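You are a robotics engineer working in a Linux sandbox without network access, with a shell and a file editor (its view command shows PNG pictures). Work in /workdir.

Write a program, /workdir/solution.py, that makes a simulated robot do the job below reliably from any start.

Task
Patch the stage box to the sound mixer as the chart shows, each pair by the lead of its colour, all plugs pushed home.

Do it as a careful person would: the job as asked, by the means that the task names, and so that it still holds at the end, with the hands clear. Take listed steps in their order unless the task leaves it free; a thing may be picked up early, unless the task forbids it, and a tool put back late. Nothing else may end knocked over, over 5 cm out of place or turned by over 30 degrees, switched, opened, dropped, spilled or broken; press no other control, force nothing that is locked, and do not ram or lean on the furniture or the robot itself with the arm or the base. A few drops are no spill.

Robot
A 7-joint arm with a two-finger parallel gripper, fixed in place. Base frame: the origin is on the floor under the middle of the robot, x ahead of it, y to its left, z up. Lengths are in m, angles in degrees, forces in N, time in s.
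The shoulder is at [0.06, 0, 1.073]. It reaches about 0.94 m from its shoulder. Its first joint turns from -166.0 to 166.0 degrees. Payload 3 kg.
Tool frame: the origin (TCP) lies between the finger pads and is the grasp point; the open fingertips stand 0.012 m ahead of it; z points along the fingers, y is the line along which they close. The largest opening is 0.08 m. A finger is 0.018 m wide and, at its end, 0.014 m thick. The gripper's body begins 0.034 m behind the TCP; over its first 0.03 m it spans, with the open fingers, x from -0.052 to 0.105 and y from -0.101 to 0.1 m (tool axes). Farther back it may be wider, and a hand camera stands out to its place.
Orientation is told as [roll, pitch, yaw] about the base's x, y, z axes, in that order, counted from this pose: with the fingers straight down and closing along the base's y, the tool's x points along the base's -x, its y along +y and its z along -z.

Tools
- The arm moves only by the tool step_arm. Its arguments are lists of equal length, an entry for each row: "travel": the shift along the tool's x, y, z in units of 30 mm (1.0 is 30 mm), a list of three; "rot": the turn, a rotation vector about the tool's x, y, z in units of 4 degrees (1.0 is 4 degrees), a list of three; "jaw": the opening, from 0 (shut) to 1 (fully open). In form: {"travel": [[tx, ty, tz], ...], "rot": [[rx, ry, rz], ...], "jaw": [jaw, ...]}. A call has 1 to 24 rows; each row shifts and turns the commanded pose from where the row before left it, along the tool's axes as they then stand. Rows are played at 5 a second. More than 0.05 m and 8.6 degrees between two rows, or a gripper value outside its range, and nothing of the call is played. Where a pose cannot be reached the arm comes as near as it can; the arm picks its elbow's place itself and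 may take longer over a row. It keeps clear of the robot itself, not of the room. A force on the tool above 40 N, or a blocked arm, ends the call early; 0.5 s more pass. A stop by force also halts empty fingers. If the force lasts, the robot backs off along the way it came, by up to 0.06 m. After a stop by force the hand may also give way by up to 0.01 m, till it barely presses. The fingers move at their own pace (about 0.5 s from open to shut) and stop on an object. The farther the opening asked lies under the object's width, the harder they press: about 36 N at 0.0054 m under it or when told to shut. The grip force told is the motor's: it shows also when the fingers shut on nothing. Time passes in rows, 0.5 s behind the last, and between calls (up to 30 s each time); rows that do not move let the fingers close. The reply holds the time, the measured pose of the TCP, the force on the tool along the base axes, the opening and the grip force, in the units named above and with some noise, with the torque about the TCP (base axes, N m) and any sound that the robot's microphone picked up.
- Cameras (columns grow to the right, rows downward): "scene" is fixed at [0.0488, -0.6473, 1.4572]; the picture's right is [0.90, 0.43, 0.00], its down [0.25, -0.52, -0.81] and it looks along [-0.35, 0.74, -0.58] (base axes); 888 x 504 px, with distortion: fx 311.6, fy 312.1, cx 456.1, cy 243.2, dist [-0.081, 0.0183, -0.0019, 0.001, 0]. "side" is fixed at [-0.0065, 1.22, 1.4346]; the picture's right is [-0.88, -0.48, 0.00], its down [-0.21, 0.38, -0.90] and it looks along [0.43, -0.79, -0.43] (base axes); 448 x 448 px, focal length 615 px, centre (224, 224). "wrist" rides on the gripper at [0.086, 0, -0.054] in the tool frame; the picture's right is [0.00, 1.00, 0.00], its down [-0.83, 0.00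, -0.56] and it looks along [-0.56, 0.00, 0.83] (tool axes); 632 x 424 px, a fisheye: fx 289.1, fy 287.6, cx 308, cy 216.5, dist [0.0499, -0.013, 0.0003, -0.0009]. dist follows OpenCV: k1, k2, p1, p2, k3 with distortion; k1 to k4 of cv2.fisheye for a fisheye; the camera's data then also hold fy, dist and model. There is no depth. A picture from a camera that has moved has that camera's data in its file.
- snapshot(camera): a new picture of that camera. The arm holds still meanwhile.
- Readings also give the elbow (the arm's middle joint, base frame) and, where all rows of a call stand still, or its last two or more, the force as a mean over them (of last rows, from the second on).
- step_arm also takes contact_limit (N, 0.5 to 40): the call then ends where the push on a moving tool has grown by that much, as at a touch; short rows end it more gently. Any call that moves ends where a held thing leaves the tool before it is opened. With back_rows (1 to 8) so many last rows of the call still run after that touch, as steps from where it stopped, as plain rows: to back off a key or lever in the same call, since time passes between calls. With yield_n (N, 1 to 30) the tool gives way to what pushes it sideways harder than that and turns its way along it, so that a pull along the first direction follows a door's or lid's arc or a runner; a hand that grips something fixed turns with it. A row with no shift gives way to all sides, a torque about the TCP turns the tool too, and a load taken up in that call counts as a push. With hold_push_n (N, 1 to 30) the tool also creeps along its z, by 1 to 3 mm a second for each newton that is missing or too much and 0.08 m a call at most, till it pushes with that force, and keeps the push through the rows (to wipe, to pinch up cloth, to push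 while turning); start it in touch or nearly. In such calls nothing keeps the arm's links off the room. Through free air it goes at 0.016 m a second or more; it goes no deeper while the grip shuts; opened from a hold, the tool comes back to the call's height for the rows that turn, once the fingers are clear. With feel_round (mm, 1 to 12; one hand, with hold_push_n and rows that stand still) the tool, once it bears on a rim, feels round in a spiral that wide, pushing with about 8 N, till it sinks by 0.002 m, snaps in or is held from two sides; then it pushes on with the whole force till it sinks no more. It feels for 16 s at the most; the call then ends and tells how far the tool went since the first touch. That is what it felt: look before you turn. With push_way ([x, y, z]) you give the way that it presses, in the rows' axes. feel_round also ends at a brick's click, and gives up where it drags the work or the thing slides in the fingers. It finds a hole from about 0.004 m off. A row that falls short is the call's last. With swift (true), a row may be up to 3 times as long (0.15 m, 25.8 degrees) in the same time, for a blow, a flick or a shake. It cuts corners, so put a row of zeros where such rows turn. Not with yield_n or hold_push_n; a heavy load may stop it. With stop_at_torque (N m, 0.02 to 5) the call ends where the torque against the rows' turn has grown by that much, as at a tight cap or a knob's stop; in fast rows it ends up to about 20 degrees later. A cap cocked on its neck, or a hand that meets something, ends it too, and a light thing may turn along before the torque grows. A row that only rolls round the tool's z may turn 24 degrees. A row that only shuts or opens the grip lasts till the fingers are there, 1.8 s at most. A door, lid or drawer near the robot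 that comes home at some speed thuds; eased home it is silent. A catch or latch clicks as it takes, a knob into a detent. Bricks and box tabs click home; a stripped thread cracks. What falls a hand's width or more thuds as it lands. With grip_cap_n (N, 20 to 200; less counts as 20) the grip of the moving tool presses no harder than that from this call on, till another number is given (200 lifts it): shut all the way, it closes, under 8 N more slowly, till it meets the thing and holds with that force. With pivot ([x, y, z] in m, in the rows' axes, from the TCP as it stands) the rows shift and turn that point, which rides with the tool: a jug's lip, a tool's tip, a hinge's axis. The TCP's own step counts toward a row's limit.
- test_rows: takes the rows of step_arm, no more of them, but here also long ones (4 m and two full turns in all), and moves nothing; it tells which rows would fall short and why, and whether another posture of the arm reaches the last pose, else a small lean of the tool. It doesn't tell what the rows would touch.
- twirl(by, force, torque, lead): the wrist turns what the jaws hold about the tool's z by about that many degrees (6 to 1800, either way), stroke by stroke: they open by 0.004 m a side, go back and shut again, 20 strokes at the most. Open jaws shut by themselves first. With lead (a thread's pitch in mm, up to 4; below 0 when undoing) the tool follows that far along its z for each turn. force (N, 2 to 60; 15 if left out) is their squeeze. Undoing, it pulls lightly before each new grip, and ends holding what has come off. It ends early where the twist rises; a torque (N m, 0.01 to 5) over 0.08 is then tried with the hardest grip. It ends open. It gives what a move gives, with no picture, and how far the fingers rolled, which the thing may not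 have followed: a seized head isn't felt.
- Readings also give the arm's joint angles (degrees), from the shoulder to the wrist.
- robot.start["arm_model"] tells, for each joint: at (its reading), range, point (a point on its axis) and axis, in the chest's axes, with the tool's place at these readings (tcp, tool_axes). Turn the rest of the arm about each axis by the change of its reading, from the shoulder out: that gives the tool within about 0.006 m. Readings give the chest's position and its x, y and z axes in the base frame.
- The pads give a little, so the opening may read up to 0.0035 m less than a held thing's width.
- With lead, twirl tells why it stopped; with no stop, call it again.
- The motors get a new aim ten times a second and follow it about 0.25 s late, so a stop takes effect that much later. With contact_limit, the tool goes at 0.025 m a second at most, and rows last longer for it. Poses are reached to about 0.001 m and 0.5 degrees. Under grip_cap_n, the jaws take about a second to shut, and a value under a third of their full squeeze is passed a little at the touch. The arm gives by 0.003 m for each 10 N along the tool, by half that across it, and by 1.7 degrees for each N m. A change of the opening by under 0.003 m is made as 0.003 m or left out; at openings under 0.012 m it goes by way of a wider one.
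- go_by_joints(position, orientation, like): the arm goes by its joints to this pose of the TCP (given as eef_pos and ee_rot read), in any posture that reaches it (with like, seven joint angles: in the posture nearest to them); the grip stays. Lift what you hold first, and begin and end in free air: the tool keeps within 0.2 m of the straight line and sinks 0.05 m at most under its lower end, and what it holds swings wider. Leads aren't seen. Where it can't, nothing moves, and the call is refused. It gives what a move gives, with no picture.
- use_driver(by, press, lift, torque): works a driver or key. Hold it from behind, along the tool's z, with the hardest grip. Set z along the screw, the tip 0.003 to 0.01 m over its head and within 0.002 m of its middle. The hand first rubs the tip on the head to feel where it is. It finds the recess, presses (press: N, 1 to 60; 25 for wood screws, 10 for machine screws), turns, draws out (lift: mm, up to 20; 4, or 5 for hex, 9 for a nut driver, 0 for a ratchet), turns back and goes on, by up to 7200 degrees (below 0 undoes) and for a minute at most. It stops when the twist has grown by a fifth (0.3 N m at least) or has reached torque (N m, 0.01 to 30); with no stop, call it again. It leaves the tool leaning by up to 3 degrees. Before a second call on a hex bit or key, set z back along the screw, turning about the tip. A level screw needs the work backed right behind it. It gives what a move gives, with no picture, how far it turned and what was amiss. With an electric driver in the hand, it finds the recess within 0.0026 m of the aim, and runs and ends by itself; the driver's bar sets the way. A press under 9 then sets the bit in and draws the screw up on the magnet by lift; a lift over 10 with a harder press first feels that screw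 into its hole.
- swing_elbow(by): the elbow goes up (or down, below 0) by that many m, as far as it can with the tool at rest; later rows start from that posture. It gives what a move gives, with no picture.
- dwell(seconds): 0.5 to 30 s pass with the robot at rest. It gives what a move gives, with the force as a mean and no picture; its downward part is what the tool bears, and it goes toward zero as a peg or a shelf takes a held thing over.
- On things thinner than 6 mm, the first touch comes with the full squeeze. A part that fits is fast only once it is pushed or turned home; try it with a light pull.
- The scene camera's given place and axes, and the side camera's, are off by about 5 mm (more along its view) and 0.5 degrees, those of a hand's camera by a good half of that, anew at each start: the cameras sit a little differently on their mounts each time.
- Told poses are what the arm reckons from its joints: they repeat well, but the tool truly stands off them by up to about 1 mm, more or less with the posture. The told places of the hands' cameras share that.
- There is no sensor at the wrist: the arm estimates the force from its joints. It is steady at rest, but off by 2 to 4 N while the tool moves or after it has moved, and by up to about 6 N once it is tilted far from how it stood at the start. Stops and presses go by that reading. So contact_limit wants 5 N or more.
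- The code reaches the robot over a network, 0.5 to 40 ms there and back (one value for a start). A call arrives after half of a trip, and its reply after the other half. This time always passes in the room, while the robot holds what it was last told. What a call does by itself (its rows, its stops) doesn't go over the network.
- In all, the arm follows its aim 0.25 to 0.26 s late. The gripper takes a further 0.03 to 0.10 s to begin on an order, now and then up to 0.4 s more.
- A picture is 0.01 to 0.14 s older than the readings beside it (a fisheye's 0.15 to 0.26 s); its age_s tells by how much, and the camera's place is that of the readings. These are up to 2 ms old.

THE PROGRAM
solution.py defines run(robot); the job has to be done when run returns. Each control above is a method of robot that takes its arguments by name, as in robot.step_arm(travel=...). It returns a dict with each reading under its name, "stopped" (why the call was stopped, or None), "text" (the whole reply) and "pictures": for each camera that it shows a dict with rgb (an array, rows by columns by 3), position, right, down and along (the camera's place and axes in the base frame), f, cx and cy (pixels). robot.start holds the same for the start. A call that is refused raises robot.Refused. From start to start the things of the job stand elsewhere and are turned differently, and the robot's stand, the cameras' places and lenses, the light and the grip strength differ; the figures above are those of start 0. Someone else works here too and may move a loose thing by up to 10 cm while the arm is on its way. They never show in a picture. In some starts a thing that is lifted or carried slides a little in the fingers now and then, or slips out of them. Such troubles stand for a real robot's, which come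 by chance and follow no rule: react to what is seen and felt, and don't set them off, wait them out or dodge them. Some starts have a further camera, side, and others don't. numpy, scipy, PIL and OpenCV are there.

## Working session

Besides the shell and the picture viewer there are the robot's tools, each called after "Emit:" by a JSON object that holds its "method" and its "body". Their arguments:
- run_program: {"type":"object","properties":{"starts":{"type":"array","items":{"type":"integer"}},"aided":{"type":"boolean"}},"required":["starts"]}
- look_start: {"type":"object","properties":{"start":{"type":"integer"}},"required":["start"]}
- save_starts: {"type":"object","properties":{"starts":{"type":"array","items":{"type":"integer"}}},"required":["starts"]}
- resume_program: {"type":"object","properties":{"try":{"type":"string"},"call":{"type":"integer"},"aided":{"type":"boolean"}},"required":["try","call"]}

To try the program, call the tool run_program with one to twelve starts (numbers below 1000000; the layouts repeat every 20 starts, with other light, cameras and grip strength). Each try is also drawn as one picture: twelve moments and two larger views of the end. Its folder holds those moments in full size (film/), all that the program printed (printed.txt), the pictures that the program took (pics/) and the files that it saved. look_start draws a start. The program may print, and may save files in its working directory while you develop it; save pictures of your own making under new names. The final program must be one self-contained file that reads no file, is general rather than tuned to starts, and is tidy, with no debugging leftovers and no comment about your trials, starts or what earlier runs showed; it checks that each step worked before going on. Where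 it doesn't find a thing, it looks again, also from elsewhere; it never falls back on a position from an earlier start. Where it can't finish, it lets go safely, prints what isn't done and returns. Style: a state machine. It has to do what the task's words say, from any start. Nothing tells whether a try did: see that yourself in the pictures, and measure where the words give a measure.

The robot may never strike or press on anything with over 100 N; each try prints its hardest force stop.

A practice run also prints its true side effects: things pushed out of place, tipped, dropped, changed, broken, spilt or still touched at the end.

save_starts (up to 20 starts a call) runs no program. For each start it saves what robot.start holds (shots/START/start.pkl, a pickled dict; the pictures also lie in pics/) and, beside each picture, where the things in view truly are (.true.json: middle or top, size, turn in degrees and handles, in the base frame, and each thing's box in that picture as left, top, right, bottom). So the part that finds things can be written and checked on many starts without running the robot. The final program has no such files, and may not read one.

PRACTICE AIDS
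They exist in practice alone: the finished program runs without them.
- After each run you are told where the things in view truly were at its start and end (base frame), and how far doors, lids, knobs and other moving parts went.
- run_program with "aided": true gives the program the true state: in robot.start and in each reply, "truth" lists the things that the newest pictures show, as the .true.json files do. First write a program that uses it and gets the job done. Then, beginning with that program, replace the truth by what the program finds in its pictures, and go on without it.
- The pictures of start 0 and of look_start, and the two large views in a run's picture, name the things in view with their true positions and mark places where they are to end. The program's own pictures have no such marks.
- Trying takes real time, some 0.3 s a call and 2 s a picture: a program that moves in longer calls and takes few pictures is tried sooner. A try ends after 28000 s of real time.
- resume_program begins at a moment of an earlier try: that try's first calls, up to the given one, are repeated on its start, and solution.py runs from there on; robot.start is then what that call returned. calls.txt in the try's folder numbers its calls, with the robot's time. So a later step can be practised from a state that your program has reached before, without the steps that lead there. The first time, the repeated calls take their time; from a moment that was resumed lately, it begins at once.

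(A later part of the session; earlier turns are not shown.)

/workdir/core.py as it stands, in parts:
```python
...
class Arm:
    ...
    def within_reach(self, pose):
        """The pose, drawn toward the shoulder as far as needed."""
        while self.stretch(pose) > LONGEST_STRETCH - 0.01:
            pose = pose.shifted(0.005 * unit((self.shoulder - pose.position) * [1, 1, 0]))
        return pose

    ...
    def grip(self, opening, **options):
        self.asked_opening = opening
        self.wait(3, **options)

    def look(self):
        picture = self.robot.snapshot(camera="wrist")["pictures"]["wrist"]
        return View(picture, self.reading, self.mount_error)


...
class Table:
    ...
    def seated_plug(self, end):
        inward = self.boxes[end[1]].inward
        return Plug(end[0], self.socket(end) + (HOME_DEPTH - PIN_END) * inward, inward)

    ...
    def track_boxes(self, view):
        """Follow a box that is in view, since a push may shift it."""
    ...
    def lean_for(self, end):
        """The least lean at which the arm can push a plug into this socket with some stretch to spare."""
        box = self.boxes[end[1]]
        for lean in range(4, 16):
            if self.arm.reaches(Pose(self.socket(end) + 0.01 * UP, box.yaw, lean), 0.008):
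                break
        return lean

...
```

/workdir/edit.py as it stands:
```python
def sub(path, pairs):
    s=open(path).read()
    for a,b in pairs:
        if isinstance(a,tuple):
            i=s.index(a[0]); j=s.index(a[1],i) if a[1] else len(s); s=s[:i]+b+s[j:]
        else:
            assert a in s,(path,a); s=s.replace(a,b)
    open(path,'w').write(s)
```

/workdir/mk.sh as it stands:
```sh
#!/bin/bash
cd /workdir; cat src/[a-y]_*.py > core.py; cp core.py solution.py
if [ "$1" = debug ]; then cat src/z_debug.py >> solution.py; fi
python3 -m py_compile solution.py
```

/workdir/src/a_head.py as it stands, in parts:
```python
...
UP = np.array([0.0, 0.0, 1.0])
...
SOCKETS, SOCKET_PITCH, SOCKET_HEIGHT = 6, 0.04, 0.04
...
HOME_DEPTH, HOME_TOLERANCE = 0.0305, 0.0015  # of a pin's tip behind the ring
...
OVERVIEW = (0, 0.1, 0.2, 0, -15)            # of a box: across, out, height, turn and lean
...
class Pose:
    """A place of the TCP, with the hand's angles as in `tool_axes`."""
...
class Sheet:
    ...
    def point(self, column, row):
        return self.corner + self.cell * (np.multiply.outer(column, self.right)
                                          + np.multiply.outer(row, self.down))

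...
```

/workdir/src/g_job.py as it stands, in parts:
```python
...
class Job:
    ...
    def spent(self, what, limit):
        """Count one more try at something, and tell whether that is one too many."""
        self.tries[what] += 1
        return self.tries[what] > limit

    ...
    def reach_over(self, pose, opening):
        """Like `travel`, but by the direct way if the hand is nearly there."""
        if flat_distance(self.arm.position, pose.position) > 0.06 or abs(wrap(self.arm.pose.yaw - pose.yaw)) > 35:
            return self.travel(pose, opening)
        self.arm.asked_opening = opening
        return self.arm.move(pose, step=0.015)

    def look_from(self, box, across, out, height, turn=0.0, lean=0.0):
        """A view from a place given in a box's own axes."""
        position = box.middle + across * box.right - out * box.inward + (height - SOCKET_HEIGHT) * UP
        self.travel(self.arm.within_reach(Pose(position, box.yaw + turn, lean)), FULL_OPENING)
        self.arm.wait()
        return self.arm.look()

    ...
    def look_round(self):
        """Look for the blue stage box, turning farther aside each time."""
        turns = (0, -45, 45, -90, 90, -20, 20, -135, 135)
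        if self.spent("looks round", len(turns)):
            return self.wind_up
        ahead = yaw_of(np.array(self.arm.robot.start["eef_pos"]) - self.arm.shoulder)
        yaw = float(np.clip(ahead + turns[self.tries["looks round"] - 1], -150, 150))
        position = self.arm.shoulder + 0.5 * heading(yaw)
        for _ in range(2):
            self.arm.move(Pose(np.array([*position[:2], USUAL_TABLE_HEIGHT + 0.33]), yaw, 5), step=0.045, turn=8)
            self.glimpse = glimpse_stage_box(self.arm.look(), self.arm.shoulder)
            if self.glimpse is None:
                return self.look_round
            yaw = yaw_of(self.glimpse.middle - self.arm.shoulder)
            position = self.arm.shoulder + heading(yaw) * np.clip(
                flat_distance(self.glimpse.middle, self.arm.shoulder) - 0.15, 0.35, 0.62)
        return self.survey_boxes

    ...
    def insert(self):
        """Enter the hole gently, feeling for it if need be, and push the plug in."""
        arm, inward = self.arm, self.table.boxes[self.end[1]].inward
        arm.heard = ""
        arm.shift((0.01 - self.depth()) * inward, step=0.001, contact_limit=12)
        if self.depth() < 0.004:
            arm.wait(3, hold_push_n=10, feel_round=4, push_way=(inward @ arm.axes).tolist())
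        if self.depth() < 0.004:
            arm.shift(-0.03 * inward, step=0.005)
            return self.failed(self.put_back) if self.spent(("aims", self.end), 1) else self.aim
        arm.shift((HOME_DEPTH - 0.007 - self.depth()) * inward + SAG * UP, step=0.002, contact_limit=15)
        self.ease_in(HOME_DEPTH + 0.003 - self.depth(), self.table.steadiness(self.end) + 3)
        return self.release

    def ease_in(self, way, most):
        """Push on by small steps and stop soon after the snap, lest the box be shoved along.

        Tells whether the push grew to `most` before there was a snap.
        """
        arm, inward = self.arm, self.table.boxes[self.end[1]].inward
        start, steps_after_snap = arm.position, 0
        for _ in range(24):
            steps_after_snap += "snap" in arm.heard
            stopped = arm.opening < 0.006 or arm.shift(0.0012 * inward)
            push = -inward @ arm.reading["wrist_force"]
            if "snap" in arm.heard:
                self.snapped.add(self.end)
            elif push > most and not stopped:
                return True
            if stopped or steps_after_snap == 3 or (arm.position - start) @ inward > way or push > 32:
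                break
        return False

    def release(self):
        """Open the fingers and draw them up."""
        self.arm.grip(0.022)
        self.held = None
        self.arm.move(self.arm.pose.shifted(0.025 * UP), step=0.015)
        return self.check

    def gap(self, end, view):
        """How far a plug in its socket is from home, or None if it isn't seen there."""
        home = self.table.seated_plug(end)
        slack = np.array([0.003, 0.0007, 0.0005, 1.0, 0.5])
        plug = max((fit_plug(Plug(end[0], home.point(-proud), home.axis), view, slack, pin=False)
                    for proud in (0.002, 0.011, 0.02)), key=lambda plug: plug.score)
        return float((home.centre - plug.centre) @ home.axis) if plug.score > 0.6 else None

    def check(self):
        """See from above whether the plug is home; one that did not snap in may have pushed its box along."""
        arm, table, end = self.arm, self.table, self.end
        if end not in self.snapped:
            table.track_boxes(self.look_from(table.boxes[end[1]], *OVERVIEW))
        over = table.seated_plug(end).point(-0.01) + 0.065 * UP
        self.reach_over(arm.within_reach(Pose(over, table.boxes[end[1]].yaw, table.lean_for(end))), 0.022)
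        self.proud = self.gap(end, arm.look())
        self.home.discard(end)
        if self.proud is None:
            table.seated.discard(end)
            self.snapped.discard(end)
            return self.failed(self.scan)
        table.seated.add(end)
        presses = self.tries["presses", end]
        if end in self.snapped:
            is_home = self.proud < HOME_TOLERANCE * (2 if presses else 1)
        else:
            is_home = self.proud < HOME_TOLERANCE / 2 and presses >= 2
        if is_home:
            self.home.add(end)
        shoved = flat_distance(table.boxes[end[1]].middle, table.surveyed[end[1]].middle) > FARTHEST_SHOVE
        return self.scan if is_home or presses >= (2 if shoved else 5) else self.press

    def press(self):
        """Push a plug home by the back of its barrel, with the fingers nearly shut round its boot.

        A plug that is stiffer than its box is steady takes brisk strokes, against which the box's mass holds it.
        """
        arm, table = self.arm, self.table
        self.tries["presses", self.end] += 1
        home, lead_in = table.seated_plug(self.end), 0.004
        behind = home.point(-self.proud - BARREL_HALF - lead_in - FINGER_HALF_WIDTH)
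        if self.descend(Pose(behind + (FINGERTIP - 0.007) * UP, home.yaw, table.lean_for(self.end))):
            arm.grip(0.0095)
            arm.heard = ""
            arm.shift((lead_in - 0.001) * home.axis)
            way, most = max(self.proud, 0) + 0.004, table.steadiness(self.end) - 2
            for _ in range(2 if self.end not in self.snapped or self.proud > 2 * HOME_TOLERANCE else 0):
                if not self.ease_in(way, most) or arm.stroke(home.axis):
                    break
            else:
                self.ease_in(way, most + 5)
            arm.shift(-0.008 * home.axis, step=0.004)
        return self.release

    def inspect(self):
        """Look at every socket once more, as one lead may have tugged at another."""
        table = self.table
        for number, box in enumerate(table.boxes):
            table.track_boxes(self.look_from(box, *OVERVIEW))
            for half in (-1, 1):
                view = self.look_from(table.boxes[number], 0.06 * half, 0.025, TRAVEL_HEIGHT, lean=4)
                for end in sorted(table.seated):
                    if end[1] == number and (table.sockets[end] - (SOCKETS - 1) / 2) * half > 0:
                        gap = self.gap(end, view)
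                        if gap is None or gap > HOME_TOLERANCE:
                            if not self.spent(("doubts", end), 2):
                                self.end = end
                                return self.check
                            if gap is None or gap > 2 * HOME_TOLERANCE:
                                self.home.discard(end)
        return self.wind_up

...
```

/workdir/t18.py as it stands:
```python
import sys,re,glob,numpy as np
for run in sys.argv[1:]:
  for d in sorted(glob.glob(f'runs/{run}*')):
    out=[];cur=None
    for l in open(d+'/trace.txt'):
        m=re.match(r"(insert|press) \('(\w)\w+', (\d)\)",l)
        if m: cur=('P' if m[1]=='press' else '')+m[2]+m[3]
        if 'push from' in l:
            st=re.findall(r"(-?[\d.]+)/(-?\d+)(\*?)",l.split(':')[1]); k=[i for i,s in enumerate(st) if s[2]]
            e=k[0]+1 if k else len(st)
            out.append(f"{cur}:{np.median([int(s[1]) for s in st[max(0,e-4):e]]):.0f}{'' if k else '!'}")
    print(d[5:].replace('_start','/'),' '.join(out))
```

```bash
cd /workdir && cat runs/023*/trace.txt | cut -c1-260
```

```text
scan  call0 t841
  pic 1
  pic 2
   edge 253.6 45.15101368301538
   r0:0.96(-378,117,83)
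choose  call7 t848
pick_up ('red', 0) call7 t848
  pic 3
  fit red d[-2.3, 0.1, -0.0] yaw-6.2 slope-0.0 z0.7470 s0.92
  fit red d[-1.6, -0.0, -0.9] yaw-6.3 slope-0.6 z0.7462 s0.92
  descend True miss[0.4, -1.0, -1.0] F[-0.4, -0.2, 1.3]
  call13 t859 {'grip_cap_n': 200} F[-0.3, -0.1, 1.3] op0.0125 rot[-0.1, -4.2, 133.9] heard=None stop=None 
  pic 4
  fit red d[-0.1, -0.0, 0.3] yaw0.0 slope-1.0 z0.8294 s0.94
carry ('red', 0) call15 t861
aim ('red', 0) call17 t868
  pic 5
  fit red d[-0.0, -0.2, 0.2] yaw0.0 slope0.4 z0.7797 s0.95
  held [-1.6, -0.2, 10.2] [-0.9966  0.0007  0.0819] hole [-0.1, 0.1, -0.6]
insert ('red', 0) call20 t870
  call22 t875 {'contact_limit': 15} F[-0.9, 2.0, 1.0] op0.0125 rot[0.2, -4.5, 46.2] heard=None stop=stopped in row 7: the force on the tool changed by as much as was asked; the commanded pose now lies on the row's line, as far along as the tool got 
  push from 17.4 way 16.1 most 19 stiff True: 0.1/5 0.1/8 0.2/10 0.6/13 0.6/17 1.6/18 2.6/17 3.8/21 grip 42.1
release ('red', 0) call30 t881
check ('red', 0) call32 t884
  pic 6
  track [[-1.3, -2.3], [-1.3, 0.8]]
  pic 7
  fit red d[-3.5, -0.5, 0.3] yaw-0.5 slope0.1 z0.7804 s0.83
  fit red d[-1.4, -0.5, -0.2] yaw0.2 slope-0.2 z0.7799 s0.96
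  fit red d[7.4, -0.5, 0.0] yaw0.2 slope-0.2 z0.7801 s0.96
  gap ('red', 0) 12.4 heard=
press ('red', 0) call39 t890
  descend True miss[-0.3, 0.2, 1.0] F[0.2, -0.9, 0.5]
  push from 0.0 way 16.4 most 14 stiff True: 0.9/1 1.0/3 1.1/7 1.2/10 1.3/13 2.8/15 grip 0.7
  stroke 14.2 heard=
  push from 0.0 way 16.4 most 14 stiff True: 0.1/10 0.3/14 0.5/17 grip 0.6
  call54 t904 {} F[-1.6, -1.3, 1.4] op0.0088 rot[0.1, -3.5, 45.5] heard=snap stop=stopped in row 2: the force on the tool passed its limit at 40 N (the readings are from after the stop); the commanded pose is now the measured one 
  stroke 10.8 heard=snap
release ('red', 0) call55 t906
check ('red', 0) call57 t908
  pic 8
  track [[-3.5, -15.8], [-4.0, -1.0]]
  pic 9
  fit red d[1.9, -0.1, 0.2] yaw-0.2 slope-0.2 z0.7802 s0.98
  fit red d[10.7, -0.1, 0.3] yaw-0.2 slope-0.2 z0.7804 s0.98
  fit red d[6.5, 0.1, 0.5] yaw-0.3 slope0.1 z0.7805 s0.57
  gap ('red', 0) 0.1 heard=snap
press ('red', 0) call64 t915
  descend True miss[0.1, -0.1, -0.3] F[-0.1, -1.2, 1.7]
  push from 0.0 way 4.1 most 14 stiff True: 1.0/2 1.0/4 1.2/7 1.2/10 1.2/13 2.7/16 grip 0.1
  call75 t926 {} F[-1.7, -1.0, 1.8] op0.0101 rot[-0.2, -3.1, 41.2] heard=None stop=stopped in row 2: the force on the tool passed its limit at 40 N (the readings are from after the stop); the commanded pose is now the measured one 
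  stroke 5.1 heard=
release ('red', 0) call76 t927
check ('red', 0) call78 t929
  pic 10
  track [[-2.2, -7.1], [-2.4, 0.3]]
  pic 11
  fit red d[1.5, 0.0, 0.3] yaw-0.2 slope-0.1 z0.7803 s0.99
  fit red d[10.2, 0.0, 0.5] yaw-0.2 slope-0.1 z0.7805 s0.99
  fit red d[7.2, 0.0, 0.4] yaw-0.2 slope0.1 z0.7805 s0.56
  gap ('red', 0) 0.5 heard=
scan  call85 t936
   r0:0.96(-378,117,83)
inspect ('red', 0) call85 t936
  pic 12
  pic 13
  fit green d[2.2, 0.6, 0.6] yaw-0.4 slope0.4 z0.7806 s0.95
  fit green d[11.0, 0.7, 0.7] yaw-0.4 slope0.3 z0.7807 s0.95
  fit green d[7.6, 0.5, -0.1] yaw0.6 slope-0.1 z0.7800 s0.58
  gap ('green', 0) -0.2 heard=
  fit red d[2.3, 0.1, 0.4] yaw0.6 slope0.2 z0.7805 s0.96
  fit red d[11.2, 0.1, 0.5] yaw0.6 slope0.2 z0.7806 s0.96
  fit red d[8.2, 0.0, 0.3] yaw0.5 slope0.1 z0.7803 s0.55
  gap ('red', 0) -0.3 heard=
  fit yellow d[2.2, 0.6, 0.6] yaw-0.4 slope0.3 z0.7806 s0.98
  fit yellow d[11.0, 0.6, 0.7] yaw-0.4 slope0.3 z0.7808 s0.98
  fit yellow d[8.5, 0.6, 0.2] yaw-0.1 slope0.0 z0.7802 s0.56
  gap ('yellow', 0) -0.0 heard=
  pic 14
  fit blue d[2.2, -0.2, 0.3] yaw0.3 slope0.2 z0.7804 s0.88
  fit blue d[10.9, -0.2, 0.5] yaw0.2 slope0.2 z0.7805 s0.88
  fit blue d[7.8, -0.2, 0.3] yaw-0.3 slope0.1 z0.7803 s0.58
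  gap ('blue', 0) -0.2 heard=
  fit orange d[1.4, 0.3, 0.5] yaw-0.4 slope0.3 z0.7805 s0.98
  fit orange d[10.2, 0.4, 0.6] yaw-0.4 slope0.3 z0.7807 s0.98
  fit orange d[7.4, 0.3, 0.2] yaw-0.0 slope0.1 z0.7802 s0.57
  gap ('orange', 0) 0.8 heard=
  fit white d[1.5, 0.2, 0.6] yaw-0.2 slope0.2 z0.7806 s0.99
  fit white d[10.2, 0.2, 0.8] yaw-0.2 slope0.2 z0.7808 s0.99
  fit white d[3.5, 0.2, 0.2] yaw0.1 slope0.0 z0.7803 s0.54
  gap ('white', 0) 0.5 heard=
  pic 15
  pic 16
  fit red d[1.7, -0.1, -0.2] yaw0.1 slope-0.1 z0.7799 s0.95
  fit red d[10.4, -0.1, -0.1] yaw0.0 slope-0.2 z0.7799 s0.95
  fit red d[6.5, -0.1, 0.1] yaw0.2 slope0.0 z0.7802 s0.55
  gap ('red', 1) 0.3 heard=
  fit white d[1.4, -0.1, 0.7] yaw0.2 slope0.2 z0.7807 s0.99
  fit white d[10.3, -0.1, 0.7] yaw0.1 slope0.2 z0.7808 s0.99
  fit white d[8.8, -0.2, 0.4] yaw-0.0 slope0.1 z0.7804 s0.56
  gap ('white', 1) 0.6 heard=
  fit yellow d[1.9, -0.3, 0.4] yaw0.2 slope0.2 z0.7804 s0.96
  fit yellow d[10.6, -0.4, 0.5] yaw0.3 slope0.2 z0.7806 s0.96
  fit yellow d[3.6, -0.3, 0.2] yaw-0.1 slope0.1 z0.7802 s0.57
  gap ('yellow', 1) 0.1 heard=
  pic 17
  fit blue d[2.4, 0.0, 0.2] yaw0.2 slope0.0 z0.7802 s0.91
  fit blue d[10.6, 0.0, 0.2] yaw0.0 slope-0.1 z0.7802 s0.90
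  fit blue d[7.1, -0.1, 0.3] yaw0.5 slope0.1 z0.7803 s0.52
  gap ('blue', 1) -0.4 heard=
  fit green d[2.3, 0.0, 0.3] yaw0.3 slope0.3 z0.7804 s0.91
  fit green d[11.1, 0.0, 0.4] yaw0.4 slope0.2 z0.7804 s0.91
  fit green d[8.2, -0.0, 0.0] yaw-0.2 slope-0.0 z0.7801 s0.54
  gap ('green', 1) -0.3 heard=
  fit orange d[2.2, -0.1, 0.2] yaw0.0 slope-0.0 z0.7802 s0.98
  fit orange d[11.0, -0.0, 0.3] yaw-0.0 slope-0.0 z0.7803 s0.98
  fit orange d[9.3, -0.0, 0.3] yaw-0.2 slope0.1 z0.7803 s0.57
  gap ('orange', 1) -0.2 heard=
wind_up ('red', 0) call104 t953
```

View /workdir/runs/023_start35/film.png

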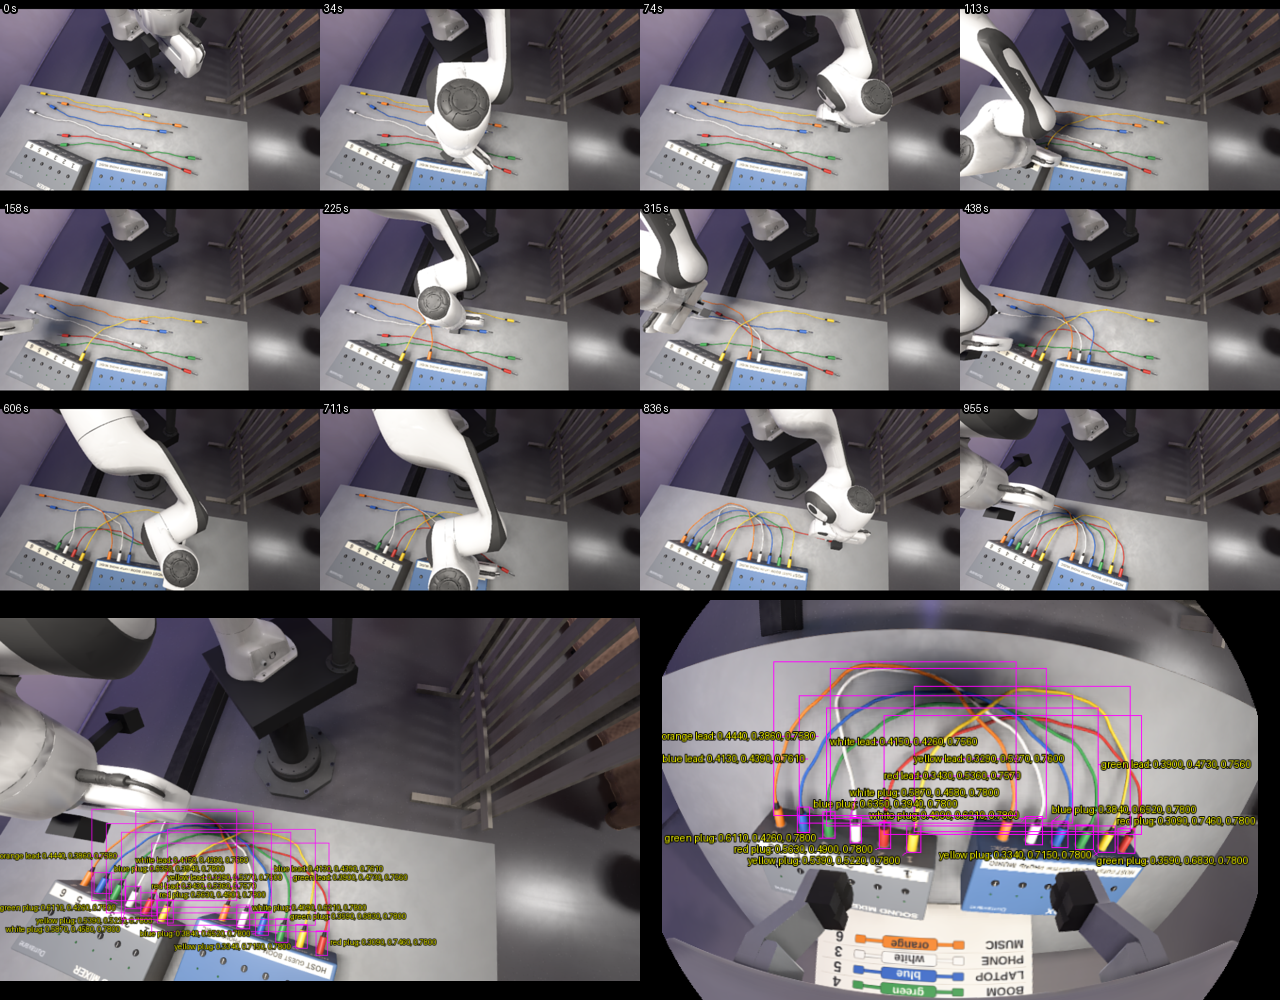

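```bash
cd /workdir && cat > /tmp/e2.py <<'EOF'
from edit import sub
sub('src/g_job.py',[
("""            if "snap" in arm.heard:
                self.snapped.add(self.end)
            elif push > most and not stopped:
                return True
""","""            if push > most and not stopped and "snap" not in arm.heard:
                return True
"""),
('''        """Open the fingers and draw them up."""
        self.arm.grip(0.022)
''','''        """Open the fingers and draw them up."""
        if "snap" in self.arm.heard:
            self.snapped.add(self.end)
        self.arm.grip(0.022)
'''),
("""        home, lead_in = table.seated_plug(self.end), 0.004
""","""        arm.heard = ""
        home, lead_in = table.seated_plug(self.end), 0.004
"""),
("""            arm.grip(0.0095)
            arm.heard = ""
""","""            arm.grip(0.0095)
"""),
])
EOF
PYTHONPATH=. python3 /tmp/e2.py && python3 mkres.py 013_start27 550; python3 t18.py 012 013 014 | cut -c1-200
```

```text
10 seated
012/0 y1:8 o0:14 r1:8 w0:9 b0:10 w1:11 g1:10 g0:15 y0:10 b1:12 o1:9 r0:7
012/2 y1:22 o0:13 r1:12 w0:18 b0:18 w1:12 g1:17 g0:19 y0:11 b1:10 o1:14 r0:10
012/3 y1:10 o0:12 r1:14 w0:15 b0:10 w1:11 g1:16 g0:9 y0:8 b1:8 o1:10 r0:12
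012/4 y1:10 o0:17 r1:8 w0:10 b0:13 w1:8 g1:16 g0:10 y0:10 b1:10 o1:16 r0:12
013/21 o0:11 y1:22 r1:16 w0:15 b0:12 w1:10 g1:10 g0:12 y0:12 b1:10 o1:11 r0:12
013/25 y1:18 o0:14 r1:11 w0:10 b0:15 w1:10 g1:21 g0:20 y0:15 b1:19 o1:15 r0:12
013/26 y1:10 o0:13 r1:14 w0:15 b0:10 w1:13 g1:11 g0:8 b1:12 y0:12 o1:8 r0:10
013/27 y1:16 o0:19 w0:8 r1:15 b0:18 w1:8 g1:18 g0:9 y0:10 b1:16 o1:20! Po1:14! r0:10 Po1:16!
013/28 y1:10 o0:16 r1:11 w0:10 b0:10 w1:19 g1:11 g0:15 y0:18 b1:10 o1:13 r0:8
013/29 y1:10 o0:9 r1:10 w0:11 b0:17 w1:12 g1:11 g0:10 y0:11 b1:16 o1:10 r0:9
013/30 y1:15 o0:10 r1:22 w0:12 b0:12 w1:11 g1:16 g0:14 y0:13 b1:10 o1:11 r0:10
013/31 y1:8 o0:10 r1:13 w0:13 b0:10 w1:9 g1:10 g0:15 y0:8 b1:11 o1:10 r0:10
014/32 y1:16 o0:10 r1:8 w0:10 b0:9 w1:8 g1:15 g0:17 y0:18 b1:9 o1:10 r0:9
014/33 o0:15 y1:10 r1:11 w0:10 b0:13 w1:11 g1:13 g0:15 y0:12 b1:10 o1:18! Po1:16! r0:12 Po1:18!
014/34 y1:21 o0:10 w0:11 b0:20 w1:10 g0:18 g1:17 y0:12 b1:10 o1:22! Po1:17! r0:9 r1:13 Po1:17!
014/35 y1:12 o0:11 w0:15 r1:10 b0:10 w1:10 g1:13 g0:22 y0:17 b1:18 o1:10 r0:20!
014/36 y1:9 o0:9 r1:10 w0:10 b0:11 w1:14 g1:12 g0:14 y0:18 b1:14 o1:9 r0:12
014/37 o0:16 y1:16 r1:18 w0:9 b0:14 w1:14 g1:14 g0:18! Pg0:17 y0:9 b1:18! Pb1:20 o1:17 r0:12
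014/38 y1:15 o0:12 r1:12 w0:11 b0:12 w1:14 g1:14 g0:14 y0:13 b1:12 o1:13 r0:17
014/39 y1:10 o0:8 r1:11 w0:10 b0:14 w1:16 g1:10 g0:8 y0:10 b1:10 o1:13 r0:10
```

Emit:
{"method": "resume_program", "body": {"try": "013_start27", "call": 550, "aided": true}}

```text
start 27: the program ran to its end; ended at 1178 s after 400 calls; force stops 0; side effects: none; picture: runs/024_start27/film.png
truly, at the start (base frame, m): red lead middle [0.4, 0.561, 0.744]; red plug middle [0.243, 0.804, 0.747], turned -147.0 degrees; red plug middle [0.528, 0.304, 0.747], turned -1.0 degrees; yellow lead middle [0.385, 0.346, 0.743]; yellow plug middle [0.174, 0.545, 0.747], turned -135.0 degrees; yellow plug middle [0.597, 0.148, 0.747], turned 49.0 degrees; green lead middle [0.419, 0.518, 0.744]; green plug middle [0.2, 0.708, 0.747], turned -133.0 degrees; green plug middle [0.636, 0.326, 0.747], turned 48.0 degrees; blue lead middle [0.528, 0.376, 0.743]; blue plug middle [0.314, 0.56, 0.749], turned 125.0 degrees; blue plug middle [0.757, 0.202, 0.747], turned 54.0 degrees; white lead middle [0.481, 0.416, 0.744]; white plug middle [0.26, 0.589, 0.748], turned 75.0 degrees; white plug middle [0.682, 0.209, 0.747], turned -132.0 degrees; orange lead middle [0.352, 0.468, 0.743]
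truly, at the end (base frame, m): red lead middle [0.374, 0.516, 0.758]; red plug middle [0.342, 0.727, 0.78], turned -50.0 degrees; red plug middle [0.587, 0.466, 0.78], turned 138.0 degrees; yellow lead middle [0.362, 0.499, 0.759]; yellow plug middle [0.368, 0.697, 0.78], turned 41.0 degrees; yellow plug middle [0.558, 0.494, 0.78], turned 144.0 degrees; green lead middle [0.43, 0.457, 0.761]; green plug middle [0.394, 0.667, 0.78], turned 131.0 degrees; green plug middle [0.645, 0.411, 0.78], turned 136.0 degrees; blue lead middle [0.459, 0.423, 0.758]; blue plug middle [0.42, 0.637, 0.78], turned -43.0 degrees; blue plug middle [0.674, 0.383, 0.78], turned -46.0 degrees; white lead middle [0.423, 0.424, 0.756]; white plug middle [0.447, 0.607, 0.78], turned -48.0 degrees; white plug middle [0.616, 0.439, 0.78], turned -45.0 degrees; orange lead middle [0.484, 0.384, 0.755]
Not done: the orange lead is not home in the mixer.
o1 pro1 pro1 pro1 pro1 pro1 mor0 r0 | pics 77 calls 400 cpu 45
```

```bash
cd /workdir && grep -vE "^  fit|^  pic" runs/024*/trace.txt | cut -c1-260 | head -90
```

```text
scan  call0 t707
  track [[0.1, -0.8], [0.1, -1.3]]
   edge 264.4 45.04112466404973
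   r0:0.94(-351,29,74) o1:0.96(377,179,-82)
choose  call7 t714
pick_up ('orange', 1) call7 t714
  descend True miss[-0.1, -0.4, -0.5] F[-0.7, -0.6, 1.8]
  call13 t725 {'grip_cap_n': 200} F[-1.6, -0.9, 1.3] op0.0125 rot[-0.3, -4.2, -38.4] heard=None stop=None 
carry ('orange', 1) call15 t727
aim ('orange', 1) call17 t733
  held [-1.8, 0.6, 10.4] [-0.999  -0.0009  0.0454] hole [-0.0, 0.0, 0.3]
insert ('orange', 1) call20 t736
  call22 t741 {'contact_limit': 15} F[-10.1, -6.4, 0.6] op0.0125 rot[0.3, -2.3, 38.6] heard=None stop=None 
  push from 20.5 way 13.0 most 19 stiff False: 0.9/14 1.2/15 3.0/15 3.6/15 4.9/14 5.3/14 7.1/14 8.1/13 9.3/14 9.8/16 11.4/16 12.0/18 13.0/19 14.3/17 grip 31.5
release ('orange', 1) call36 t751
check ('orange', 1) call38 t754
  track [[2.5, 0.4], [2.4, -6.6]]
  gap ('orange', 1) 3.0 heard=
press ('orange', 1) call45 t760
  descend True miss[-0.7, 0.1, 1.0] F[-1.1, 0.2, 2.5]
  push from 0.0 way 7.0 most 14 stiff True: 0.2/4 0.2/7 0.2/9 0.3/14 1.3/15 grip 0.1
  call55 t771 {} F[3.9, -2.9, -1.7] op0.0099 rot[0.1, -4.2, 40.2] heard=snap stop=None 
  stroke 17.0 heard=snap
  push from 0.0 way 7.0 most 14 stiff False: 0.2/2 0.4/6 0.6/9 grip 2.3
release ('orange', 1) call59 t775
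check ('orange', 1) call61 t778
  gap ('orange', 1) 16.3 heard=snap
press ('orange', 1) call63 t779
  descend True miss[-0.7, 0.0, 0.6] F[-1.4, -0.5, 3.4]
  push from 0.0 way 20.3 most 14 stiff False: 1.5/1 3.0/2 3.5/2 4.9/1 5.9/2 7.1/2 7.7/2 9.4/3 10.6/2 11.5/2 12.5/4 13.5/4 15.7/4 16.6/4 18.0/4 19.1/4 19.8/4 20.8/4 grip 0.9
release ('orange', 1) call86 t799
check ('orange', 1) call88 t802
  gap ('orange', 1) 17.6 heard=
press ('orange', 1) call90 t803
  descend True miss[0.4, -0.2, -0.3] F[-1.6, -0.6, 1.1]
  push from 0.0 way 21.6 most 14 stiff False: 1.3/2 2.1/2 3.3/2 5.0/2 5.8/3 7.0/3 7.6/4 9.2/3 9.7/4 11.1/5 12.7/5 13.1/5 14.9/4 15.4/5 16.6/6 16.9/8 17.5/9 20.4/4 21.5/4 22.1/7 grip 1.4
release ('orange', 1) call115 t825
check ('orange', 1) call117 t828
  gap ('orange', 1) 16.1 heard=
press ('orange', 1) call119 t830
  descend True miss[0.2, 0.1, -0.2] F[-0.6, -0.3, 1.2]
  push from 0.0 way 20.1 most 14 stiff False: 1.7/2 3.0/2 3.4/2 4.8/2 5.7/2 7.7/4 8.9/3 9.6/4 11.3/2 11.8/3 12.0/4 13.7/5 14.7/5 15.0/6 15.6/8 16.4/9 16.7/10 17.9/14 18.0/14 20.1/14 21.7/13 grip 1.0
release ('orange', 1) call145 t852
check ('orange', 1) call147 t855
  gap ('orange', 1) 12.7 heard=
press ('orange', 1) call149 t856
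  descend True miss[-0.2, 0.3, 0.4] F[0.3, -0.7, 1.1]
  push from 0.0 way 16.7 most 14 stiff False: 0.7/-0 1.6/0 3.0/2 4.3/1 5.2/1 6.3/2 7.3/3 8.2/4 9.4/5 10.0/6 10.6/7 11.6/6 13.1/6 13.9/6 14.8/8 15.7/7 17.3/9 grip 0.1
release ('orange', 1) call171 t876
check ('orange', 1) call173 t878
  gap ('orange', 1) None heard=
scan  call175 t879
  track [[3.3, -0.7], [2.6, -18.1]]
  track None
  track [[0.5, 1.8], [0.5, -1.3]]
  track [[-0.2, 0.6], [-0.2, 1.1]]
  track [[0.6, -0.8], [0.6, -0.3]]
   r0:0.98(-339,33,66)
choose  call203 t916
move_aside ('red', 0) call203 t916
  place ('red', 0) False grasp op0.044 yaw-23 lean10 roll0 room18.1 -> ([-347.0, 139.7], -4) 0.2s
  descend True miss[0.7, -0.5, -0.1] F[-0.6, 1.4, -0.4]
  call210 t928 {'grip_cap_n': 20} F[-0.5, -0.1, -0.8] op0.0293 rot[-0.3, -10.1, 18.6] heard=None stop=None 
let_go ('red', 0) call212 t934
scan  call214 t937
  track [[0.0, -1.1], [0.0, -1.1]]
  track None
  track [[0.1, 1.1], [0.1, 1.1]]
   r0:0.99(-348,137,90)
choose  call242 t973
pick_up ('red', 0) call242 t973
  descend True miss[-0.6, 0.4, -0.3] F[-0.9, 1.0, 0.8]
  call248 t985 {'grip_cap_n': 200} F[-0.6, 1.1, 2.1] op0.0125 rot[0.1, -3.8, 129.1] heard=None stop=None 
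carry ('red', 0) call250 t987
aim ('red', 0) call252 t993
  held [-1.2, 0.7, 9.5] [-0.9978  0.0086  0.0656] hole [-0.3, 0.4, 0.5]
insert ('red', 0) call255 t996
  call257 t1001 {'contact_limit': 15} F[-8.1, -5.2, 1.3] op0.0125 rot[0.2, -3.8, 40.8] heard=None stop=None 
  push from 20.9 way 12.6 most 19 stiff False: 1.3/11 3.1/8 3.3/10 4.8/9 6.4/8 6.7/8 8.5/8 10.2/7* 10.3/9 10.5/14 11.0/15 grip 30.9
release ('red', 0) call268 t1009
check ('red', 0) call270 t1012
  gap ('red', 0) -1.3 heard=snap
scan  call272 t1013
  track [[-0.6, -1.7], [-0.6, -1.2]]
  track None
  track [[0.6, 0.2], [0.6, 0.6]]
  track [[-0.0, -1.1], [-0.0, -0.6]]
   
choose  call300 t1050
scan  call300 t1050
```

View /workdir/runs/024_start27/film.png

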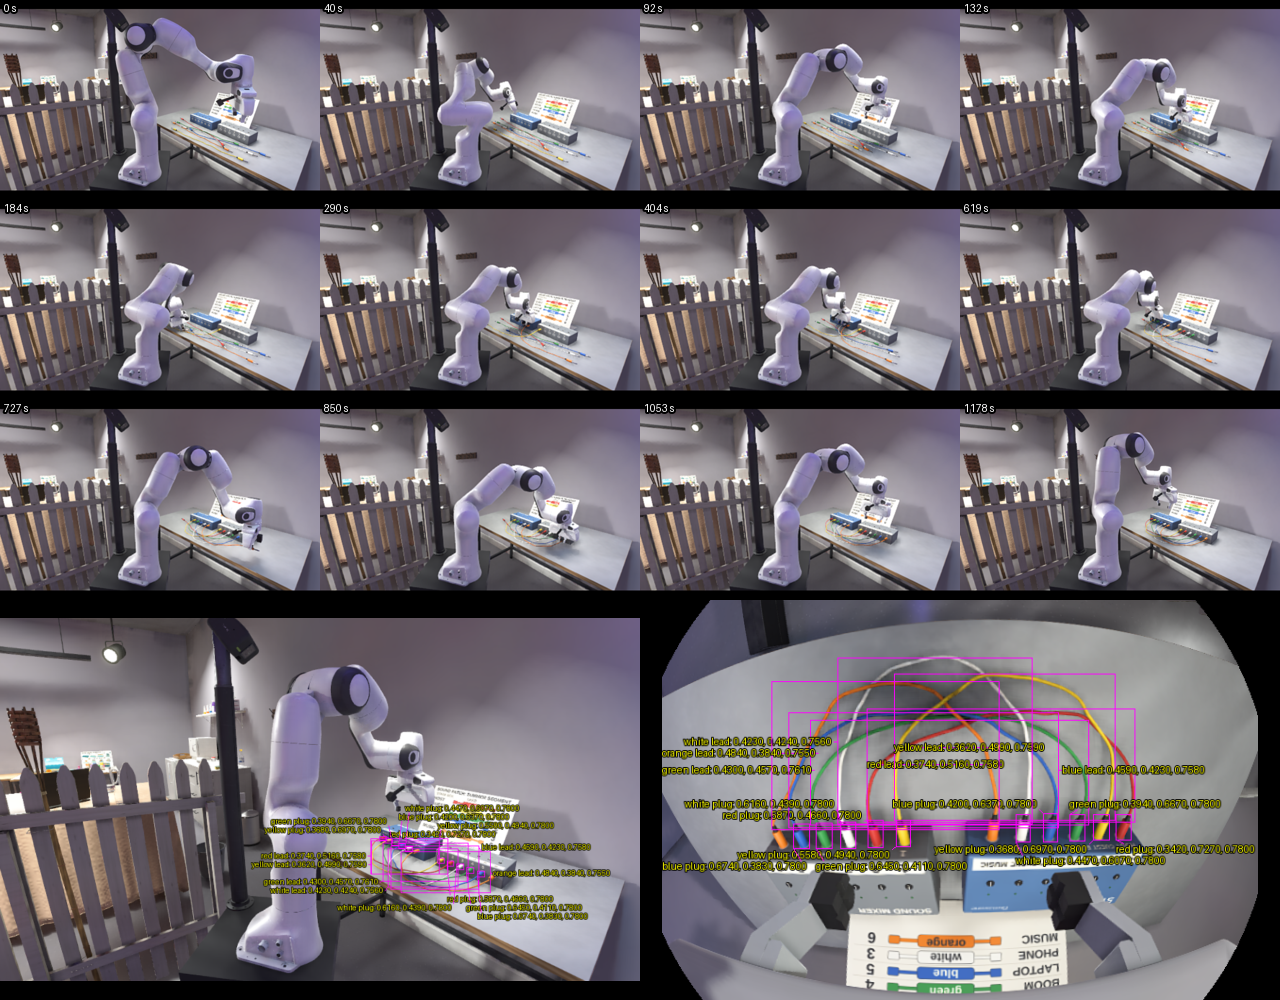

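```bash
cd /workdir && grep -n -B6 "gap ('orange', 1) 16.3" runs/024*/trace.txt | cut -c1-200; cat show.py; python3 show.py 024 7 8
```

```text
39-release ('orange', 1) call59 t775
40-check ('orange', 1) call61 t778
41-  pic 8
42-  fit orange d[5.4, -1.5, 0.1] yaw-3.0 slope0.0 z0.7794 s0.60
43-  fit orange d[-5.1, -0.3, -0.1] yaw-0.9 slope0.0 z0.7792 s0.65
44-  fit orange d[3.7, -0.3, 0.1] yaw-1.0 slope0.0 z0.7794 s0.66
45:  gap ('orange', 1) 16.3 heard=snap
from common_dev import *
from core import *
import sys
L,V=run_views(sys.argv[1],View)
ims=[]
for i in map(int,sys.argv[2:]):
    v=V[i]; im=v.rgb.copy()
    for g,p,_ in L[i].get('fits',[]):
        for q in v.project(outline_of(Plug(**p),v.position,L[i]["state"] not in ("release","check","inspect"))[0]): cv2.circle(im,(int(q[0]*16),int(q[1]*16)),8,(255,0,255),-1,shift=4)
    cv2.putText(im,f"{i} {L[i]['state']} {L[i]['end']}",(4,14),0,0.5,(255,0,255)); ims.append(im)
sv('a',sheet(ims,2 if len(ims)<5 else 3))
```

View /workdir/view/a.png

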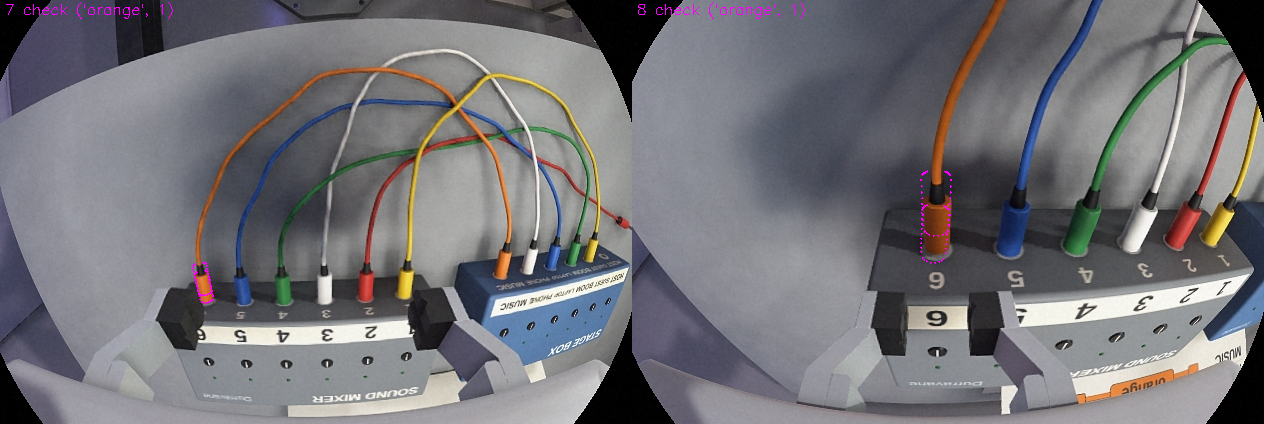

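```bash
cd /workdir && cat > t21.py <<'EOF'
import re,glob,sys,collections
import numpy as np
S=collections.defaultdict(list)
for pre in sys.argv[1:]:
  for f in sorted(glob.glob(f'runs/{pre}*/trace.txt')):
    L=open(f).read().split('\n')
    for i,l in enumerate(L):
        m=re.match(r"  gap \('(\w+)', (\d)\) (\S+)",l)
        if m:
            sc=[];k=i-1
            while L[k].startswith('  fit'): sc.append(float(L[k].split(' s')[-1])); k-=1
            S[m.group(1)].append(max(sc))
            if max(sc)<0.78: print(f.split('/')[1],l.strip(),max(sc))
for c,s in S.items(): print(c,len(s),np.percentile(s,[0,2,10,50]))
EOF
python3 t21.py 012 013 014 023 024
```

```text
013_start27 gap ('orange', 1) -2.8 heard= 0.67
014_start35 gap ('red', 0) None heard= 0.49
024_start27 gap ('orange', 1) 16.3 heard=snap 0.66
024_start27 gap ('orange', 1) 17.6 heard= 0.66
024_start27 gap ('orange', 1) 16.1 heard= 0.69
024_start27 gap ('orange', 1) 12.7 heard= 0.61
024_start27 gap ('orange', 1) None heard= 0.52
yellow 92 [0.94 0.95 0.96 0.97]
orange 105 [0.52 0.66 0.96 0.98]
red 95 [0.49   0.9288 0.95   0.97  ]
white 92 [0.92 0.93 0.96 0.98]
blue 94 [0.84   0.8586 0.9    0.94  ]
green 92 [0.85   0.8582 0.88   0.93  ]
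```

```bash
cd /workdir && cat > /tmp/e3.py <<'EOF'
from edit import sub
sub('src/g_job.py',[
("if plug.score > 0.6 else None","if plug.score > 0.75 else None"),
(("    def check(self):","        self.home.discard(end)\n        if self.proud is None:"),
'''    def gap_from_above(self):
        """Look down on the socket that is being worked on, and measure its plug's gap."""
        table, end = self.table, self.end
        over = table.seated_plug(end).point(-0.01) + 0.065 * UP
        self.reach_over(self.arm.within_reach(Pose(over, table.boxes[end[1]].yaw, table.lean_for(end))), 0.022)
        return self.gap(end, self.arm.look())

    def check(self):
        """See whether the plug is home.  Unless it plainly is, its box may have been pushed along."""
        table, end, presses = self.table, self.end, self.tries["presses", self.end]
        self.proud = self.gap_from_above() if end in self.snapped and not presses else None
        if self.proud is None or abs(self.proud) > HOME_TOLERANCE:
            table.track_boxes(self.look_from(table.boxes[end[1]], *OVERVIEW))
            self.proud = self.gap_from_above()
'''),
("""        presses = self.tries["presses", end]
        if end in self.snapped:""","""        if end in self.snapped:"""),
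(("                for end in sorted(table.seated):","        return self.wind_up\n\n    # ---- states: when"),
'''                for end, index in table.sockets.items():
                    if end[1] == number and (index - (SOCKETS - 1) / 2) * half > 0:
                        gap = self.gap(end, view)
                        if gap is None or gap > 2 * HOME_TOLERANCE:
                            self.home.discard(end)
                        settled = end not in table.seated if gap is None else end in self.home and gap < HOME_TOLERANCE
                        if not settled and not self.spent(("doubts", end), 2):
                            self.end = end
                            return self.check
'''),
])
EOF
cat edit.py; PYTHONPATH=. python3 /tmp/e3.py; sed -n '/def gap(self/,/def put_back/p' src/g_job.py
```

```text
def sub(path, pairs):
    s=open(path).read()
    for a,b in pairs:
        if isinstance(a,tuple):
            i=s.index(a[0]); j=s.index(a[1],i) if a[1] else len(s); s=s[:i]+b+s[j:]
        else:
            assert a in s,(path,a); s=s.replace(a,b)
    open(path,'w').write(s)
    def gap(self, end, view):
        """How far a plug in its socket is from home, or None if it isn't seen there."""
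        home = self.table.seated_plug(end)
        slack = np.array([0.003, 0.0007, 0.0005, 1.0, 0.5])
        plug = max((fit_plug(Plug(end[0], home.point(-proud), home.axis), view, slack, pin=False)
                    for proud in (0.002, 0.011, 0.02)), key=lambda plug: plug.score)
        return float((home.centre - plug.centre) @ home.axis) if plug.score > 0.75 else None

    def gap_from_above(self):
        """Look down on the socket that is being worked on, and measure its plug's gap."""
        table, end = self.table, self.end
        over = table.seated_plug(end).point(-0.01) + 0.065 * UP
        self.reach_over(self.arm.within_reach(Pose(over, table.boxes[end[1]].yaw, table.lean_for(end))), 0.022)
        return self.gap(end, self.arm.look())

    def check(self):
        """See whether the plug is home.  Unless it plainly is, its box may have been pushed along."""
        table, end, presses = self.table, self.end, self.tries["presses", self.end]
        self.proud = self.gap_from_above() if end in self.snapped and not presses else None
        if self.proud is None or abs(self.proud) > HOME_TOLERANCE:
            table.track_boxes(self.look_from(table.boxes[end[1]], *OVERVIEW))
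            self.proud = self.gap_from_above()
        self.home.discard(end)
        if self.proud is None:
            table.seated.discard(end)
            self.snapped.discard(end)
            return self.failed(self.scan)
        table.seated.add(end)
        if end in self.snapped:
            is_home = self.proud < HOME_TOLERANCE * (2 if presses else 1)
        else:
            is_home = self.proud < HOME_TOLERANCE / 2 and presses >= 2
        if is_home:
            self.home.add(end)
        shoved = flat_distance(table.boxes[end[1]].middle, table.surveyed[end[1]].middle) > FARTHEST_SHOVE
        return self.scan if is_home or presses >= (2 if shoved else 5) else self.press

    def press(self):
        """Push a plug home by the back of its barrel, with the fingers nearly shut round its boot.

        A plug that is stiffer than its box is steady takes brisk strokes, against which the box's mass holds it.
        """
        arm, table = self.arm, self.table
        self.tries["presses", self.end] += 1
        arm.heard = ""
        home, lead_in = table.seated_plug(self.end), 0.004
        behind = home.point(-self.proud - BARREL_HALF - lead_in - FINGER_HALF_WIDTH)
        if self.descend(Pose(behind + (FINGERTIP - 0.007) * UP, home.yaw, table.lean_for(self.end))):
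            arm.grip(0.0095)
            arm.shift((lead_in - 0.001) * home.axis)
            way, most = max(self.proud, 0) + 0.004, table.steadiness(self.end) - 2
            for _ in range(2 if self.end not in self.snapped or self.proud > 2 * HOME_TOLERANCE else 0):
                if not self.ease_in(way, most) or arm.stroke(home.axis):
                    break
            else:
                self.ease_in(way, most + 5)
            arm.shift(-0.008 * home.axis, step=0.004)
        return self.release

    def inspect(self):
        """Look at every socket once more, as one lead may have tugged at another."""
        table = self.table
        for number, box in enumerate(table.boxes):
            table.track_boxes(self.look_from(box, *OVERVIEW))
            for half in (-1, 1):
                view = self.look_from(table.boxes[number], 0.06 * half, 0.025, TRAVEL_HEIGHT, lean=4)
                for end, index in table.sockets.items():
                    if end[1] == number and (index - (SOCKETS - 1) / 2) * half > 0:
                        gap = self.gap(end, view)
                        if gap is None or gap > 2 * HOME_TOLERANCE:
                            self.home.discard(end)
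                        settled = end not in table.seated if gap is None else end in self.home and gap < HOME_TOLERANCE
                        if not settled and not self.spent(("doubts", end), 2):
                            self.end = end
                            return self.check
        return self.wind_up

    # ---- states: when a step has failed, and the end

    def put_back(self):
```

```bash
cd /workdir && cat > /tmp/e4.py <<'EOF'
from edit import sub
sub('src/g_job.py',[
("""        if self.proud is None:
            table.seated.discard(end)
            self.snapped.discard(end)
            return""","""        if self.proud is None or self.proud > 2 * HOME_TOLERANCE:
            self.snapped.discard(end)
        if self.proud is None:
            table.seated.discard(end)
            return"""),
("is_home = self.proud < HOME_TOLERANCE * (2 if presses else 1)","is_home = self.proud < HOME_TOLERANCE or presses >= 1"),
("range(2 if self.end not in self.snapped or self.proud > 2 * HOME_TOLERANCE else 0)","range(0 if self.end in self.snapped else 2)"),
])
EOF
PYTHONPATH=. python3 /tmp/e4.py; ./mk.sh debug
sed -i 's/way \([0-9.]*\):/way \1:/' t18.py; cat t18.py; cat t15.py
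```

```text
import sys,re,glob,numpy as np
for run in sys.argv[1:]:
  for d in sorted(glob.glob(f'runs/{run}*')):
    out=[];cur=None
    for l in open(d+'/trace.txt'):
        m=re.match(r"(insert|press) \('(\w)\w+', (\d)\)",l)
        if m: cur=('P' if m[1]=='press' else '')+m[2]+m[3]
        if 'push from' in l:
            st=re.findall(r"(-?[\d.]+)/(-?\d+)(\*?)",l.split(':')[1]); k=[i for i,s in enumerate(st) if s[2]]
            e=k[0]+1 if k else len(st)
            out.append(f"{cur}:{np.median([int(s[1]) for s in st[max(0,e-4):e]]):.0f}{'' if k else '!'}")
    print(d[5:].replace('_start','/'),' '.join(out))
from common_dev import *
from core import *
import sys
for run in sys.argv[1:]:
    d=glob.glob(f'runs/{run}*')[0]; L=[None]+pickle.load(open(d+'/log.pkl','rb'))
    T=None; out=[]
    for i in range(1,len(L)):
        l=L[i]; T=l.get('table',T)
        if l['state'] in('release','check') and l['truth']:
            e=l['end']; box=Box(*T['boxes'][e[1]]); s=box.socket(T['sockets'][e])
            c=[np.array(t['centre']) for t in l['truth'] if t['name']==e[0]+' plug']
            c=[p for p in c if np.linalg.norm(p-s)<0.04]
            if c:
                tip=(c[0]-s)@box.inward+0.035
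                f=l.get('fits'); g=(Box(*T['boxes'][e[1]]).socket(T['sockets'][e])+(HOME_DEPTH-PIN_END)*box.inward-max(f,key=lambda x:x[1]['score'])[1]['centre'])@box.inward
                out.append(f"{e[0][0]}{e[1]} true{tip*1000:.1f} seen{(HOME_DEPTH-g)*1000:.1f}")
    print(run,' | '.join(out))
```

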